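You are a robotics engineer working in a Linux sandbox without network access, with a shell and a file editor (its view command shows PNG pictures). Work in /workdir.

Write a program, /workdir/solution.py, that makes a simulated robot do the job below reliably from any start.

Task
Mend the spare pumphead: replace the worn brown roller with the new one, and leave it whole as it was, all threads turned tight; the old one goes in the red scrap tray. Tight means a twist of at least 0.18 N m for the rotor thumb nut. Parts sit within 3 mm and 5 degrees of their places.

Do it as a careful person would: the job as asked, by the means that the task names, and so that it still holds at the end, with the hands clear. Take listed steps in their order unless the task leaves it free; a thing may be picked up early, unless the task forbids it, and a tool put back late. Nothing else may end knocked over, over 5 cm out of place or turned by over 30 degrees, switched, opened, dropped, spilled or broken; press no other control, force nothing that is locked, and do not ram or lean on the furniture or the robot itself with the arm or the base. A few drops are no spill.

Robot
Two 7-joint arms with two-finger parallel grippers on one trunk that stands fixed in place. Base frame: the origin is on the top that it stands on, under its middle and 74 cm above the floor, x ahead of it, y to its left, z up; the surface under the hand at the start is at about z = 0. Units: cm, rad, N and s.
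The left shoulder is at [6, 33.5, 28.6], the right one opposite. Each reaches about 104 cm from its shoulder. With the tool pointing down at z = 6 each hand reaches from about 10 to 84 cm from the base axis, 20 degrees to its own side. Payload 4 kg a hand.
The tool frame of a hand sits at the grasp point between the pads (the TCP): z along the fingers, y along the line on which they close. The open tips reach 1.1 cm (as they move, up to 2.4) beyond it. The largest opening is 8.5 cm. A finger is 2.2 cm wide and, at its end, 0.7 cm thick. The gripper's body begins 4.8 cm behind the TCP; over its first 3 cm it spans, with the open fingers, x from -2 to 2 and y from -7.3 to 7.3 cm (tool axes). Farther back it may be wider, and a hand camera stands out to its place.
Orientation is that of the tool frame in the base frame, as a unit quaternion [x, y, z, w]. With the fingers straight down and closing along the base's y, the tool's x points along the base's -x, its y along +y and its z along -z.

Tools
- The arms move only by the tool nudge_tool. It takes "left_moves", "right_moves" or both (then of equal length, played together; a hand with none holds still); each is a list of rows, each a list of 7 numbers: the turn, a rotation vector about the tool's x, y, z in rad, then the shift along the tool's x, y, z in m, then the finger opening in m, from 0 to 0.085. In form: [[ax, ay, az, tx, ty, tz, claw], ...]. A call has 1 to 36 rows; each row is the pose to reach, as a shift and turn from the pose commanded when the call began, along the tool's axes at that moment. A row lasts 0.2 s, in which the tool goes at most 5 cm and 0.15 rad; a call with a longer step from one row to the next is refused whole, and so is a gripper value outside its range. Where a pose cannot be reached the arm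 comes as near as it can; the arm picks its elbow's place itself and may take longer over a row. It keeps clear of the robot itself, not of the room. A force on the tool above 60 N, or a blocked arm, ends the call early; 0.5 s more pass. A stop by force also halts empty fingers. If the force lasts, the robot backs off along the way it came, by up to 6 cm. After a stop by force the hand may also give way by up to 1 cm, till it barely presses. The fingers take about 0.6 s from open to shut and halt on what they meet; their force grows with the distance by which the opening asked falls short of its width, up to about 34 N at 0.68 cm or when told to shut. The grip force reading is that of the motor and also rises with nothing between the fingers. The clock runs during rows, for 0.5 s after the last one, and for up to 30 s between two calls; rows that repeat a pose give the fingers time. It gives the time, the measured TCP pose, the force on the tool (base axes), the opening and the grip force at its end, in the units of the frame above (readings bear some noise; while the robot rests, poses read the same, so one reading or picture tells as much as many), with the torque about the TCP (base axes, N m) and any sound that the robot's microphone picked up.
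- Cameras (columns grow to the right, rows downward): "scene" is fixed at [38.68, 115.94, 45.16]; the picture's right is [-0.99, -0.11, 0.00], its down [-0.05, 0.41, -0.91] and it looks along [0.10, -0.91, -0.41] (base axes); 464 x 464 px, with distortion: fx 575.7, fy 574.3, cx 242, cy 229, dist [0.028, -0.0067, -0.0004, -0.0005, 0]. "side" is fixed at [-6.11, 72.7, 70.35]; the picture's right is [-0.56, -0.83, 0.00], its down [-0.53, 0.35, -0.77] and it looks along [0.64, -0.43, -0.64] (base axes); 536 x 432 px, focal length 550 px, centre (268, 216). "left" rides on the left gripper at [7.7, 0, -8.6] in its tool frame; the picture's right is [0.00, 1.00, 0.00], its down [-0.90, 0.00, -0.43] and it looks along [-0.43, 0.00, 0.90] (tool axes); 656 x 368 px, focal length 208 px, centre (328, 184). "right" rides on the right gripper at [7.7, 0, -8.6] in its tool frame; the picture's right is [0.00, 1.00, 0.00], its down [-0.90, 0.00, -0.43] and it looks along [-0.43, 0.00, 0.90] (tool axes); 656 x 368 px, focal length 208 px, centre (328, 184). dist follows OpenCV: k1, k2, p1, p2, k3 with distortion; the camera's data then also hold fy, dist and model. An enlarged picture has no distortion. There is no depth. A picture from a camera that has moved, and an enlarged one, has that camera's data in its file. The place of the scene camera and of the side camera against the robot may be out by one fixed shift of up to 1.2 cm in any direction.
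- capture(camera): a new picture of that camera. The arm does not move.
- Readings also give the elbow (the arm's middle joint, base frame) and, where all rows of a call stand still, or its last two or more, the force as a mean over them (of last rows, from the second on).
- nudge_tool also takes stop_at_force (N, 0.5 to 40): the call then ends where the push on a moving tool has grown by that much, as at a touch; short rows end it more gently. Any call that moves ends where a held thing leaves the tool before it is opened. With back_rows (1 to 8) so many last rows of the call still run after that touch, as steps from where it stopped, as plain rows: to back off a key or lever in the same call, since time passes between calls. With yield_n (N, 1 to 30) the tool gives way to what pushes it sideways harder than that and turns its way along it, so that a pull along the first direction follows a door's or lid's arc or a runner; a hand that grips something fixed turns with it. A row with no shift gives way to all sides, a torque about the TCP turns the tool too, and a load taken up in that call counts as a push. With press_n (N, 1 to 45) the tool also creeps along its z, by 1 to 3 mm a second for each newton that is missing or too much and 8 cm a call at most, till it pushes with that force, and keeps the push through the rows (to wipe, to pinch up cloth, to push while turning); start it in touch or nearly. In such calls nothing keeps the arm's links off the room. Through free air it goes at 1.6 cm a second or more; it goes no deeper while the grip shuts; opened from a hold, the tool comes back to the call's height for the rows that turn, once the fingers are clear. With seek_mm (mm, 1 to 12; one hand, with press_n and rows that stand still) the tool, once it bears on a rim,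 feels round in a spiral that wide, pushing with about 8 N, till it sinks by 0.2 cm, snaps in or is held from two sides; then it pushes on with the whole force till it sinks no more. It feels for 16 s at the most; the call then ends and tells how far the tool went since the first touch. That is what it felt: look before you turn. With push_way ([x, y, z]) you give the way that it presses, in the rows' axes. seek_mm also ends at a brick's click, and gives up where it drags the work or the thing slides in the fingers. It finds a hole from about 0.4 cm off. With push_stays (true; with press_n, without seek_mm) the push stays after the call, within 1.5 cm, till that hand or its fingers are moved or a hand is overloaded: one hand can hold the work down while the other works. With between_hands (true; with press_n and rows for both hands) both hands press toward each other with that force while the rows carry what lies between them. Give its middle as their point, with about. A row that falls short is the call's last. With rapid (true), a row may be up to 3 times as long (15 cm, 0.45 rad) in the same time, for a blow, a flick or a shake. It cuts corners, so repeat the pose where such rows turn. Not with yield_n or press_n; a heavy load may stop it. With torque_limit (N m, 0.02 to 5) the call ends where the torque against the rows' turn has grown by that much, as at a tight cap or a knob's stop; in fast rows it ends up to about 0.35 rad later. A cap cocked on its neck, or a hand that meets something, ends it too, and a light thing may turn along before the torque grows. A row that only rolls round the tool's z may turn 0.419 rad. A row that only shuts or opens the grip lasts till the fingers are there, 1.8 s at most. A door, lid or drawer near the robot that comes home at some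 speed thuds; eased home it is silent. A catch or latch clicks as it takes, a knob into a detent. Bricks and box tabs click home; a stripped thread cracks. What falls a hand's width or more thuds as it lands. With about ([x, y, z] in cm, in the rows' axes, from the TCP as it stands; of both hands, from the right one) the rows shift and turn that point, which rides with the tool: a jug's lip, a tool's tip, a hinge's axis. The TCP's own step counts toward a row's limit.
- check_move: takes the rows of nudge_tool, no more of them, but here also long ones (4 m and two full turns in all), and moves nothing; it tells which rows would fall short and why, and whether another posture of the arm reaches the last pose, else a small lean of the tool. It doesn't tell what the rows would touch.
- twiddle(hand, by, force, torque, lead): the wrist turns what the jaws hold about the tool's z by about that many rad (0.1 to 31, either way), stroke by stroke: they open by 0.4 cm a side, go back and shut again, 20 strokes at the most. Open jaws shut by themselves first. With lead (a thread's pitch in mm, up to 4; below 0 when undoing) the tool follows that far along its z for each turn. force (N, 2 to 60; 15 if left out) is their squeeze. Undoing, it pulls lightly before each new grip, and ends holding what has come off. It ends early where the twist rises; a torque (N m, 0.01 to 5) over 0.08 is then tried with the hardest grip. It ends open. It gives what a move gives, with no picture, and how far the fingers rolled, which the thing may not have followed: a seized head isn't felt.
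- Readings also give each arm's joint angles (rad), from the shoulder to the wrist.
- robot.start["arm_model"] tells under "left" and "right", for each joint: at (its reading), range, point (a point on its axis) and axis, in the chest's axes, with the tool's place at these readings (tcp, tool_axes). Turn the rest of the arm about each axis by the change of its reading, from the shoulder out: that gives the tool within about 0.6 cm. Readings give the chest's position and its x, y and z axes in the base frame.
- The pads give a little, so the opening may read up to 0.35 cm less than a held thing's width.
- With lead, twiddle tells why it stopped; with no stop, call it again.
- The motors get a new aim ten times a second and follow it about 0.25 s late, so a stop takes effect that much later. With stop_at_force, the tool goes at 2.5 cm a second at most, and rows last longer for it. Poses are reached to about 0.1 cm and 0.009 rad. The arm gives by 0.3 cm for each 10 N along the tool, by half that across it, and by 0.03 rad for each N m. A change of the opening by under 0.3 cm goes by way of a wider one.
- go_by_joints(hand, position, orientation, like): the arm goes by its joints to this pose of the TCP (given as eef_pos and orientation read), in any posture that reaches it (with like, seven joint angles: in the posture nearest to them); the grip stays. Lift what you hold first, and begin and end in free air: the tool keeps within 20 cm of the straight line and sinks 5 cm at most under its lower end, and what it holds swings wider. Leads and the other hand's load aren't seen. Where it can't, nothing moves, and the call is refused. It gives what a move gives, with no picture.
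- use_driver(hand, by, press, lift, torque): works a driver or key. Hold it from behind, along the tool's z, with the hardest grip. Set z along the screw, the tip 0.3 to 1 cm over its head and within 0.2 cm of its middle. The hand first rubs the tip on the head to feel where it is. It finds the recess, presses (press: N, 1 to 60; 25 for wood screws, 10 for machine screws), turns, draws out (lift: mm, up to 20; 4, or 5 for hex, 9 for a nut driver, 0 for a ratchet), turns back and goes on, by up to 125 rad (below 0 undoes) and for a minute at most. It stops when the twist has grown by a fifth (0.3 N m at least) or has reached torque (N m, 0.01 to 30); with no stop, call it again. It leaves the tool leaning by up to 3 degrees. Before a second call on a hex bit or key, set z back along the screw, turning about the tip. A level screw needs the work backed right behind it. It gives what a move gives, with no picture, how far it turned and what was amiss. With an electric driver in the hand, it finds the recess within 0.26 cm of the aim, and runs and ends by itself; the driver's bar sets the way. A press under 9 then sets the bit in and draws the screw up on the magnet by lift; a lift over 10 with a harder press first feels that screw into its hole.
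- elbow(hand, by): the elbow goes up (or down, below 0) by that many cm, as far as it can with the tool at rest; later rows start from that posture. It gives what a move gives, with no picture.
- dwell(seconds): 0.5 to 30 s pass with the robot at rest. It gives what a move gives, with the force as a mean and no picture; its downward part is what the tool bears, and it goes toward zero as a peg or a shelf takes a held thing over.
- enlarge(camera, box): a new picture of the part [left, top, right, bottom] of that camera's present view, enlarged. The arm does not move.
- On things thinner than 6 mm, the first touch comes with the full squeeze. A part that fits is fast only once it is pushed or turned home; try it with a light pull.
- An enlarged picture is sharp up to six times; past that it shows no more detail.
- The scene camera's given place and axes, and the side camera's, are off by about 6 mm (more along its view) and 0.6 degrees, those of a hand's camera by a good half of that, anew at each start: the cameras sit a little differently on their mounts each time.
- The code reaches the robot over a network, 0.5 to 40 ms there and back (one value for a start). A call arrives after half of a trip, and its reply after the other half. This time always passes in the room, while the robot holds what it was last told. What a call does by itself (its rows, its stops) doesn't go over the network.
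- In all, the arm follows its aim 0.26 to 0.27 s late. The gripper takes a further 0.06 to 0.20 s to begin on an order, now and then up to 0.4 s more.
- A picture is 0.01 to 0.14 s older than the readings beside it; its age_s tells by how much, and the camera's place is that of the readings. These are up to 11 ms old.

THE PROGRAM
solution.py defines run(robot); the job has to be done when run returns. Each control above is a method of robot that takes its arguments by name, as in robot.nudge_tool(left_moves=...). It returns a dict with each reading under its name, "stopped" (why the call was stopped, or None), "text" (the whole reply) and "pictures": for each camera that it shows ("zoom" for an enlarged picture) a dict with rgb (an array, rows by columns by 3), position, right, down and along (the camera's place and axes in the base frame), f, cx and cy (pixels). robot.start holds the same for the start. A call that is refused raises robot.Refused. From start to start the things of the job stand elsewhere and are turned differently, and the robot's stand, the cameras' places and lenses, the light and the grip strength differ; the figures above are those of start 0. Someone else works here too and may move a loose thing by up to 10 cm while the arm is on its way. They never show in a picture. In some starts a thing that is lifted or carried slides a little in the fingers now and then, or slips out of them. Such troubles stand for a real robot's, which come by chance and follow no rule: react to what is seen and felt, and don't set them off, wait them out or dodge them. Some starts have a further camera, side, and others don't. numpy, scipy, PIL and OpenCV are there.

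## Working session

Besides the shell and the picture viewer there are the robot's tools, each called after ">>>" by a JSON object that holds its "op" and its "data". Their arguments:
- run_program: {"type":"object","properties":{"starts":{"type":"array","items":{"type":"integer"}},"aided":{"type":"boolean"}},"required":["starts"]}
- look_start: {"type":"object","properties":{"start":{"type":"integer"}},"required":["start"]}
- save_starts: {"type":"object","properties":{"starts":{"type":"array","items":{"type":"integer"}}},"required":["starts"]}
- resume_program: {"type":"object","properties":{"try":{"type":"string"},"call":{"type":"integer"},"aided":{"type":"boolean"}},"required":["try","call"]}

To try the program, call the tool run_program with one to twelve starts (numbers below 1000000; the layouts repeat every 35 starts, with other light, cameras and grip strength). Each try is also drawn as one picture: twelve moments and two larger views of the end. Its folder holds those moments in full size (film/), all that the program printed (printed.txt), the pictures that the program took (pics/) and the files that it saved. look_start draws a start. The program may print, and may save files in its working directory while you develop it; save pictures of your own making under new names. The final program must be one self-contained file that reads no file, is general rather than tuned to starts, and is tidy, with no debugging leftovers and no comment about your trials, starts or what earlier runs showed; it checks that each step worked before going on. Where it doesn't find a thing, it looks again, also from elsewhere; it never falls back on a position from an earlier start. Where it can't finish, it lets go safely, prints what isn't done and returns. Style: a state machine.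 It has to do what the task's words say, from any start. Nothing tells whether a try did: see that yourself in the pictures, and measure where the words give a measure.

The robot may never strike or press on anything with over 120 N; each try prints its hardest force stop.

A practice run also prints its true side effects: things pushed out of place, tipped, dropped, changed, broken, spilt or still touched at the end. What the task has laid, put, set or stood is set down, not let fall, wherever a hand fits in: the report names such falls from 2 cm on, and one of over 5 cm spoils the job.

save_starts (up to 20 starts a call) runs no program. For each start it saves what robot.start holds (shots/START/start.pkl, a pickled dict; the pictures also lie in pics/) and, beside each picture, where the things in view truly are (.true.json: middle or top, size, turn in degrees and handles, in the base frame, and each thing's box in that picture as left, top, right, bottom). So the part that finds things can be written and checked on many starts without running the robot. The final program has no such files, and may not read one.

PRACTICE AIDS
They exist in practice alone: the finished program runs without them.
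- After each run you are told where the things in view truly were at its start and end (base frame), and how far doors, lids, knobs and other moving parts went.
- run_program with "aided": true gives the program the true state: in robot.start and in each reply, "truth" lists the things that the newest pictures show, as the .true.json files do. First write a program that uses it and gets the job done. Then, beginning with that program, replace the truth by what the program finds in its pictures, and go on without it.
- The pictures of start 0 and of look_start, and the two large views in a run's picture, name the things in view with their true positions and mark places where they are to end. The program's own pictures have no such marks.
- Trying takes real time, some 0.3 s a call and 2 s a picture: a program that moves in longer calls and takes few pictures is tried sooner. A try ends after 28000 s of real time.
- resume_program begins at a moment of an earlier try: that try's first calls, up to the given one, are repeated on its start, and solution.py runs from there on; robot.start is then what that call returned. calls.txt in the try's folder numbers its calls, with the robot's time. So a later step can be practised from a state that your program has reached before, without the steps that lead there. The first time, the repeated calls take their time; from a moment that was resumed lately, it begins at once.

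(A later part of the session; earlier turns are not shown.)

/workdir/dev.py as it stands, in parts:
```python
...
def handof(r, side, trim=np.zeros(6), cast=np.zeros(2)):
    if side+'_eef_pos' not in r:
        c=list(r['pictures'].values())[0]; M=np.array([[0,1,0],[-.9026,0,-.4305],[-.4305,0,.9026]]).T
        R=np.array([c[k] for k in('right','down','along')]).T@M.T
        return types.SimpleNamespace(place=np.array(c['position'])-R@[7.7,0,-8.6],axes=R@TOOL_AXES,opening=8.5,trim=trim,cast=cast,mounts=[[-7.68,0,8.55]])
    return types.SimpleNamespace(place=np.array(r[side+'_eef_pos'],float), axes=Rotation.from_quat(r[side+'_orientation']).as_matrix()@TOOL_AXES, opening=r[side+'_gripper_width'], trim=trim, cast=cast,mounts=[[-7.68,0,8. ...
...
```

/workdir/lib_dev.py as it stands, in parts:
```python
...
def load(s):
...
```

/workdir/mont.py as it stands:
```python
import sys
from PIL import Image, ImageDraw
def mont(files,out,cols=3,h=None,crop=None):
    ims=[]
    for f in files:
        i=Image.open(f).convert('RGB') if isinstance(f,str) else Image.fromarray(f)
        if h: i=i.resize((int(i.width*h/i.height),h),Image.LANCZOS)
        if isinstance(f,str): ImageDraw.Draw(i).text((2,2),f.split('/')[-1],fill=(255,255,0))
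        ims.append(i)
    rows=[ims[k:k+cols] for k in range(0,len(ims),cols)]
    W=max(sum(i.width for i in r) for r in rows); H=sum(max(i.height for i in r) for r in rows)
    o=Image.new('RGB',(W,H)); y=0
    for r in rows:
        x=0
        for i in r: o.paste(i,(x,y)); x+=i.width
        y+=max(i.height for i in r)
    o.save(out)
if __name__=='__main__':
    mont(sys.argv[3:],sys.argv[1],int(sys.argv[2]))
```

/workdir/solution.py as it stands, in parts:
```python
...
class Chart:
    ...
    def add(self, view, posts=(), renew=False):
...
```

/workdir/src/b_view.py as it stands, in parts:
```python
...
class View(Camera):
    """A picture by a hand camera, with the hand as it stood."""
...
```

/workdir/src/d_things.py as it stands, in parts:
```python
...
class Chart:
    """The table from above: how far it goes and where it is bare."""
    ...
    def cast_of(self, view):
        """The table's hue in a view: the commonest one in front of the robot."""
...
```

```bash
cd /workdir && cat t7.py t9.py | head -80; cat > t10.py <<'E'
import pickle, json, numpy as np, glob
names=set()
for s in range(35):
    r=pickle.load(open(f'shots/{s}/start.pkl','rb'))
    T={}
    for f in glob.glob(f'shots/{s}/pics/*.true.json'):
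        j=json.load(open(f)); j=j if isinstance(j,list) else j.get('things',j)
        for t in j:
            if isinstance(t,dict): T[t['name']]=t; names.add(t['name'])
    out=[]
    for side in('left','right'):
        m=r['arm_model'][side]; sh=np.array(m['point'][0])+r['chest position']
        p=np.array(r[side+'_eef_pos']); out.append((round(float(np.degrees(np.arctan2(*(p-sh)[1::-1])))),round(float(np.hypot(*(p-sh)[:2]))),round(p[2])))
    g=lambda k:[np.round(t.get('centre',t.get('top',[0,0,0]))[:2]).tolist() for n,t in T.items() if k in n][:1]
    print(s,out,'head',g('disc') or g('cover'),'red',g('scrap'),'new',g('new'))
print(names)
E
python t10.py
```

```text
from dev import *
H=pickle.load(open('/tmp/holds.pkl','rb')); ims=[]
def vw(h):
    p,pl,ax,w,T=h[5]; return View(p,types.SimpleNamespace(axes=ax,opening=w,trim=T,cast=np.zeros(2),mounts=[[-7.68,0,8.55]])).ride_with_hand()
C=[h for h in H if h[2]=='cover']; V=[vw(h) for h in C]
c=make_parts()[0]
def run(show=False):
    out=[]
    for h,v in zip(C,V):
        p0=pose_at(h[6],h[6][2]-4.55)
        p=search([v],c.outline,[p0],0.4); p,s=fit([v],c.outline,p,[.5,.3,.5,0,.2,0]); out.append([*(p-p0)[[0,1,2,4]],s,p[1]])
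    out=np.array(out)
    if show: print(out)
    return out.mean(0).round(3),out.std(0).round(3)
print(run(True))
for k,vals in (('radius',(1.38,1.42,1.44)),('low',(7.0,7.05,7.15)),('high',(8.9,9.0,9.05)),('rims',(((4.75,6.9),(4.4,0)),((4.7,7.0),(4.4,0)),((4.65,6.9),(4.4,0)),((4.7,6.9),(4.45,0)),((4.7,6.9),(4.35,0)),((4.4,0),)))):
    o=getattr(c,k)
    for x in vals: setattr(c,k,x); print(k,x,*run())
    setattr(c,k,o)
from dev import *
import re
NAMES={'cover':'clear rotor cover','thumb nut':'rotor thumb nut','collar':'brass collar','disc':'rotor disc','worn roller':'worn brown roller','new roller':'new roller'}
def holds(run):
    """(call index, part name, side, believed hold, view, true middle in hand frame, true tilt)"""
    L=log(run); notes=open(f'runs/{run}/notes.txt').read().splitlines(); out=[]; trim={}
    st=L[0][2]; mounts={}
    for side in('left','right'):
        c=Camera(dec(st['pictures'][side])); h=handof(st,side); c.refer_to(h.place,h.axes); mounts[side]=c
    for l in notes:
        m=re.match(r'\s*(\d+)\s+\S+ == (\w+) (.*) (left|right)',l)
        if m: part,side=m[3],m[4]
        if 'place_head' in l: T=eval(l[l.index('[['):])[0]
        if ' hold ' in l:
            i=int(l.split()[0])-1; r=L[i][2]; side=L[i][1]['camera']
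            prev=[x[2] for x in L[:i] if 'left_eef_pos' in x[2]][-1]
            p=dec(r['pictures']['zoom']); c=Camera(p); ax=c.given_axes@mounts[side].given_axes.T; pl=c.given_place-ax@mounts[side].given_place
            t=tru(r,NAMES[part])
            if t: out.append((i,part,side,np.array(l[l.index('[')+1:l.index(']')].split(),float),(p,pl,ax,prev[side+'_gripper_width'],np.array(T)),(np.array(t['centre'])-pl)@ax,t['tilt'],pl-prev[side+'_eef_pos']))
    return out
if __name__=='__main__':
    D=[];H=[]
    for d in sorted(glob.glob('runs/013*')):
        for h in holds(d[5:]):
            i,part,side,hold,_,mid,tilt,drift=h; H.append((d[5:],)+h)
            half={'cover':4.55,'thumb nut':.85,'collar':.6,'disc':.3}.get(part,1.2); grip={'cover':9.7,'thumb nut':2.7,'collar':2.65,'disc':2.1}.get(part,3.5)
            foot=mid-[0,0,half]; D.append([*(hold[:3]-foot),*drift,foot[1]])
            if tilt>1 or abs(foot[2]+grip)>0.25 or abs(foot[0])>0.3: print(d[5:],i,part,'true foot',foot.round(2),'tilt',tilt,'believed',hold[:5])
    D=np.array(D); print(len(D),D.mean(0),D.std(0)); pickle.dump(H,open('/tmp/holds.pkl','wb'))
0 [(32, 38, 34), (52, 50, 27)] head [[43.0, 37.0]] red [[62.0, 61.0]] new [[36.0, 22.0]]
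1 [(21, 38, 26), (50, 49, 36)] head [[30.0, 34.0]] red [[44.0, 63.0]] new [[24.0, 45.0]]
2 [(26, 40, 35), (47, 46, 26)] head [[37.0, 32.0]] red [[54.0, 52.0]] new [[15.0, 17.0]]
3 [(-46, 57, 27), (-33, 43, 31)] head [[49.0, -35.0]] red [[62.0, -52.0]] new [[34.0, -26.0]]
4 [(-47, 47, 35), (-22, 44, 31)] head [[40.0, -40.0]] red [[65.0, -48.0]] new [[42.0, -3.0]]
5 [(-40, 52, 36), (-21, 40, 26)] head [[45.0, -29.0]] red [[59.0, -43.0]] new [[41.0, -6.0]]
6 [(35, 41, 31), (51, 50, 29)] head [[46.0, 31.0]] red [[51.0, 53.0]] new [[25.0, 22.0]]
7 [(-47, 57, 28), (-33, 35, 35)] head [[46.0, -35.0]] red [[59.0, -51.0]] new [[34.0, -27.0]]
8 [(-42, 64, 25), (-36, 47, 32)] head [[44.0, -35.0]] red [[60.0, -49.0]] new [[45.0, -9.0]]
9 [(-43, 54, 36), (-22, 40, 36)] head [[33.0, -33.0]] red [[52.0, -20.0]] new [[36.0, -18.0]]
10 [(-33, 57, 30), (-22, 37, 28)] head [[50.0, -23.0]] red [[65.0, -35.0]] new [[54.0, -4.0]]
11 [(-25, 41, 31), (12, 44, 32)] head [[44.0, -3.0]] red [[21.0, -10.0]] new [[23.0, 11.0]]
12 [(-49, 48, 28), (-37, 47, 26)] head [[49.0, -29.0]] red [[58.0, -44.0]] new [[35.0, -21.0]]
13 [(-38, 51, 36), (-30, 38, 34)] head [[43.0, -18.0]] red [[58.0, -46.0]] new [[38.0, -3.0]]
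14 [(-38, 51, 36), (-15, 41, 28)] head [[38.0, -8.0]] red [[41.0, -35.0]] new [[50.0, -11.0]]
15 [(-39, 62, 33), (-32, 45, 32)] head [[41.0, -17.0]] red [[57.0, -40.0]] new [[16.0, -2.0]]
16 [(-38, 61, 33), (-29, 38, 32)] head [[49.0, -23.0]] red [[60.0, -43.0]] new [[20.0, -13.0]]
17 [(-51, 50, 26), (-18, 35, 33)] head [[43.0, -34.0]] red [[56.0, -45.0]] new [[36.0, -4.0]]
18 [(-39, 62, 29), (-20, 39, 35)] head [[35.0, -34.0]] red [[52.0, -26.0]] new [[51.0, -41.0]]
19 [(-27, 53, 28), (-17, 40, 26)] head [[20.0, -4.0]] red [[28.0, -24.0]] new [[41.0, 1.0]]
20 [(-23, 40, 33), (11, 43, 30)] head [[22.0, 3.0]] red [[27.0, -29.0]] new [[21.0, 26.0]]
21 [(-53, 51, 35), (-40, 46, 29)] head [[46.0, -25.0]] red [[60.0, -48.0]] new [[45.0, -2.0]]
22 [(-39, 61, 32), (-24, 44, 33)] head [[50.0, -42.0]] red [[67.0, -49.0]] new [[34.0, -24.0]]
23 [(37, 47, 26), (48, 47, 27)] head [[31.0, 33.0]] red [[40.0, 47.0]] new [[12.0, 22.0]]
24 [(-41, 53, 36), (-16, 38, 32)] head [[33.0, -9.0]] red [[31.0, -36.0]] new [[24.0, 14.0]]
25 [(-9, 42, 30), (15, 45, 25)] head [[28.0, 4.0]] red [[21.0, -18.0]] new [[36.0, 16.0]]
26 [(-38, 61, 30), (-37, 47, 27)] head [[55.0, -28.0]] red [[61.0, -51.0]] new [[36.0, -16.0]]
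27 [(-29, 55, 30), (-5, 40, 29)] head [[42.0, -12.0]] red [[50.0, -36.0]] new [[30.0, 8.0]]
28 [(-41, 53, 36), (-39, 47, 27)] head [[39.0, -27.0]] red [[59.0, -43.0]] new [[54.0, -32.0]]
29 [(-31, 57, 30), (-16, 34, 33)] head [[20.0, -4.0]] red [[28.0, -26.0]] new [[42.0, 4.0]]
30 [(-27, 54, 34), (-13, 42, 35)] head [[38.0, -10.0]] red [[46.0, -32.0]] new [[12.0, -3.0]]
31 [(-41, 53, 36), (-15, 40, 30)] head [[44.0, -21.0]] red [[51.0, -38.0]] new [[32.0, -25.0]]
32 [(-34, 59, 29), (-19, 39, 35)] head [[39.0, -32.0]] red [[57.0, -43.0]] new [[37.0, -16.0]]
33 [(-28, 54, 34), (-19, 47, 25)] head [[39.0, -10.0]] red [[47.0, -29.0]] new [[18.0, -4.0]]
34 [(-26, 53, 28), (-2, 36, 29)] head [[35.0, -8.0]] red [[50.0, -29.0]] new [[13.0, -4.0]]
{'new roller', 'white roller', 'clear rotor cover', 'brass collar', 'spare pumphead', 'rotor disc', 'rotor thumb nut', 'plate board', 'worn brown roller', 'green spares tray', 'red scrap tray', 'flow frame'}
```

```bash
cd /workdir && cat > t10.py <<'E'
from dev import *
import json
ims=[]
for s in range(35):
    r=pickle.load(open(f'shots/{s}/start.pkl','rb'))
    T={}
    for f in glob.glob(f'shots/{s}/pics/*.true.json'):
        j=json.load(open(f)); j=j if isinstance(j,list) else j.get('things',j)
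        for t in j:
            if isinstance(t,dict): T[t['name']]=t
    ch=Chart()
    for side in('left','right'):
        v=View(r['pictures'][side],handof(r,side)); v.cast=ch.cast_of(v); ch.add(v)
    g=ch.grid[ch.top]
    print(s,'x',g[:,0].min(),g[:,0].max(),'y',g[:,1].min(),g[:,1].max(),[(n,t.get('centre'),t.get('size')) for n,t in T.items() if n in('plate board','flow frame')])
    if s in(11,19,20,25,29,3,6,34): ims.append(np.asarray(r['pictures']['scene']['rgb']))
mont(ims,'view/a.png',4,400)
E
python t10.py
```

```text
0 x 19.0 84.0 y -43.5 85.0 []
1 x 17.5 85.0 y -48.0 81.5 [('flow frame', [59.7, 45.0, -14.6], [9.0, 5.4, 0.6])]
2 x 20.5 89.0 y -46.0 77.5 []
3 x 23.5 83.0 y -95.0 19.0 []
4 x 18.0 89.0 y -95.0 29.5 []
5 x 26.0 79.5 y -91.5 21.5 []
6 x 19.5 81.0 y -44.5 78.0 []
7 x 15.5 82.0 y -95.0 20.0 []
8 x 25.0 87.0 y -95.0 11.0 []
9 x 23.0 82.0 y -88.0 21.0 []
10 x 23.5 80.0 y -87.5 18.0 []
11 x 24.5 56.5 y -48.0 83.0 []
12 x 20.0 76.5 y -91.0 28.0 []
13 x 19.5 83.0 y -91.0 21.5 []
14 x 26.5 79.0 y -78.5 20.5 []
15 x 25.5 78.5 y -87.0 13.0 []
16 x 20.5 83.0 y -93.5 13.0 []
17 x 20.0 83.5 y -91.0 27.5 []
18 x 23.0 89.0 y -94.5 14.0 []
19 x 27.5 51.0 y -42.5 61.0 []
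20 x 23.5 51.0 y -43.5 83.5 []
21 x 17.5 76.5 y -91.0 30.5 []
22 x 27.0 90.5 y -95.0 12.0 []
23 x 20.5 75.0 y -46.5 74.5 []
24 x 24.0 56.0 y -47.5 70.5 []
25 x 29.0 51.0 y -42.0 86.5 []
26 x 26.5 80.5 y -95.0 11.5 [('plate board', [42.5, -67.9, -15.7], [26.0, 32.0, 1.6])]
27 x 28.5 94.5 y -78.0 82.0 []
28 x 25.0 77.5 y -90.5 21.5 []
29 x 20.0 51.0 y -42.5 58.0 []
30 x 27.5 71.0 y -64.5 14.0 []
31 x 26.5 78.0 y -79.0 22.0 []
32 x 23.5 85.0 y -91.0 14.5 []
33 x 33.5 71.5 y -58.5 12.5 []
34 x 24.5 72.0 y -68.0 16.0 []
```

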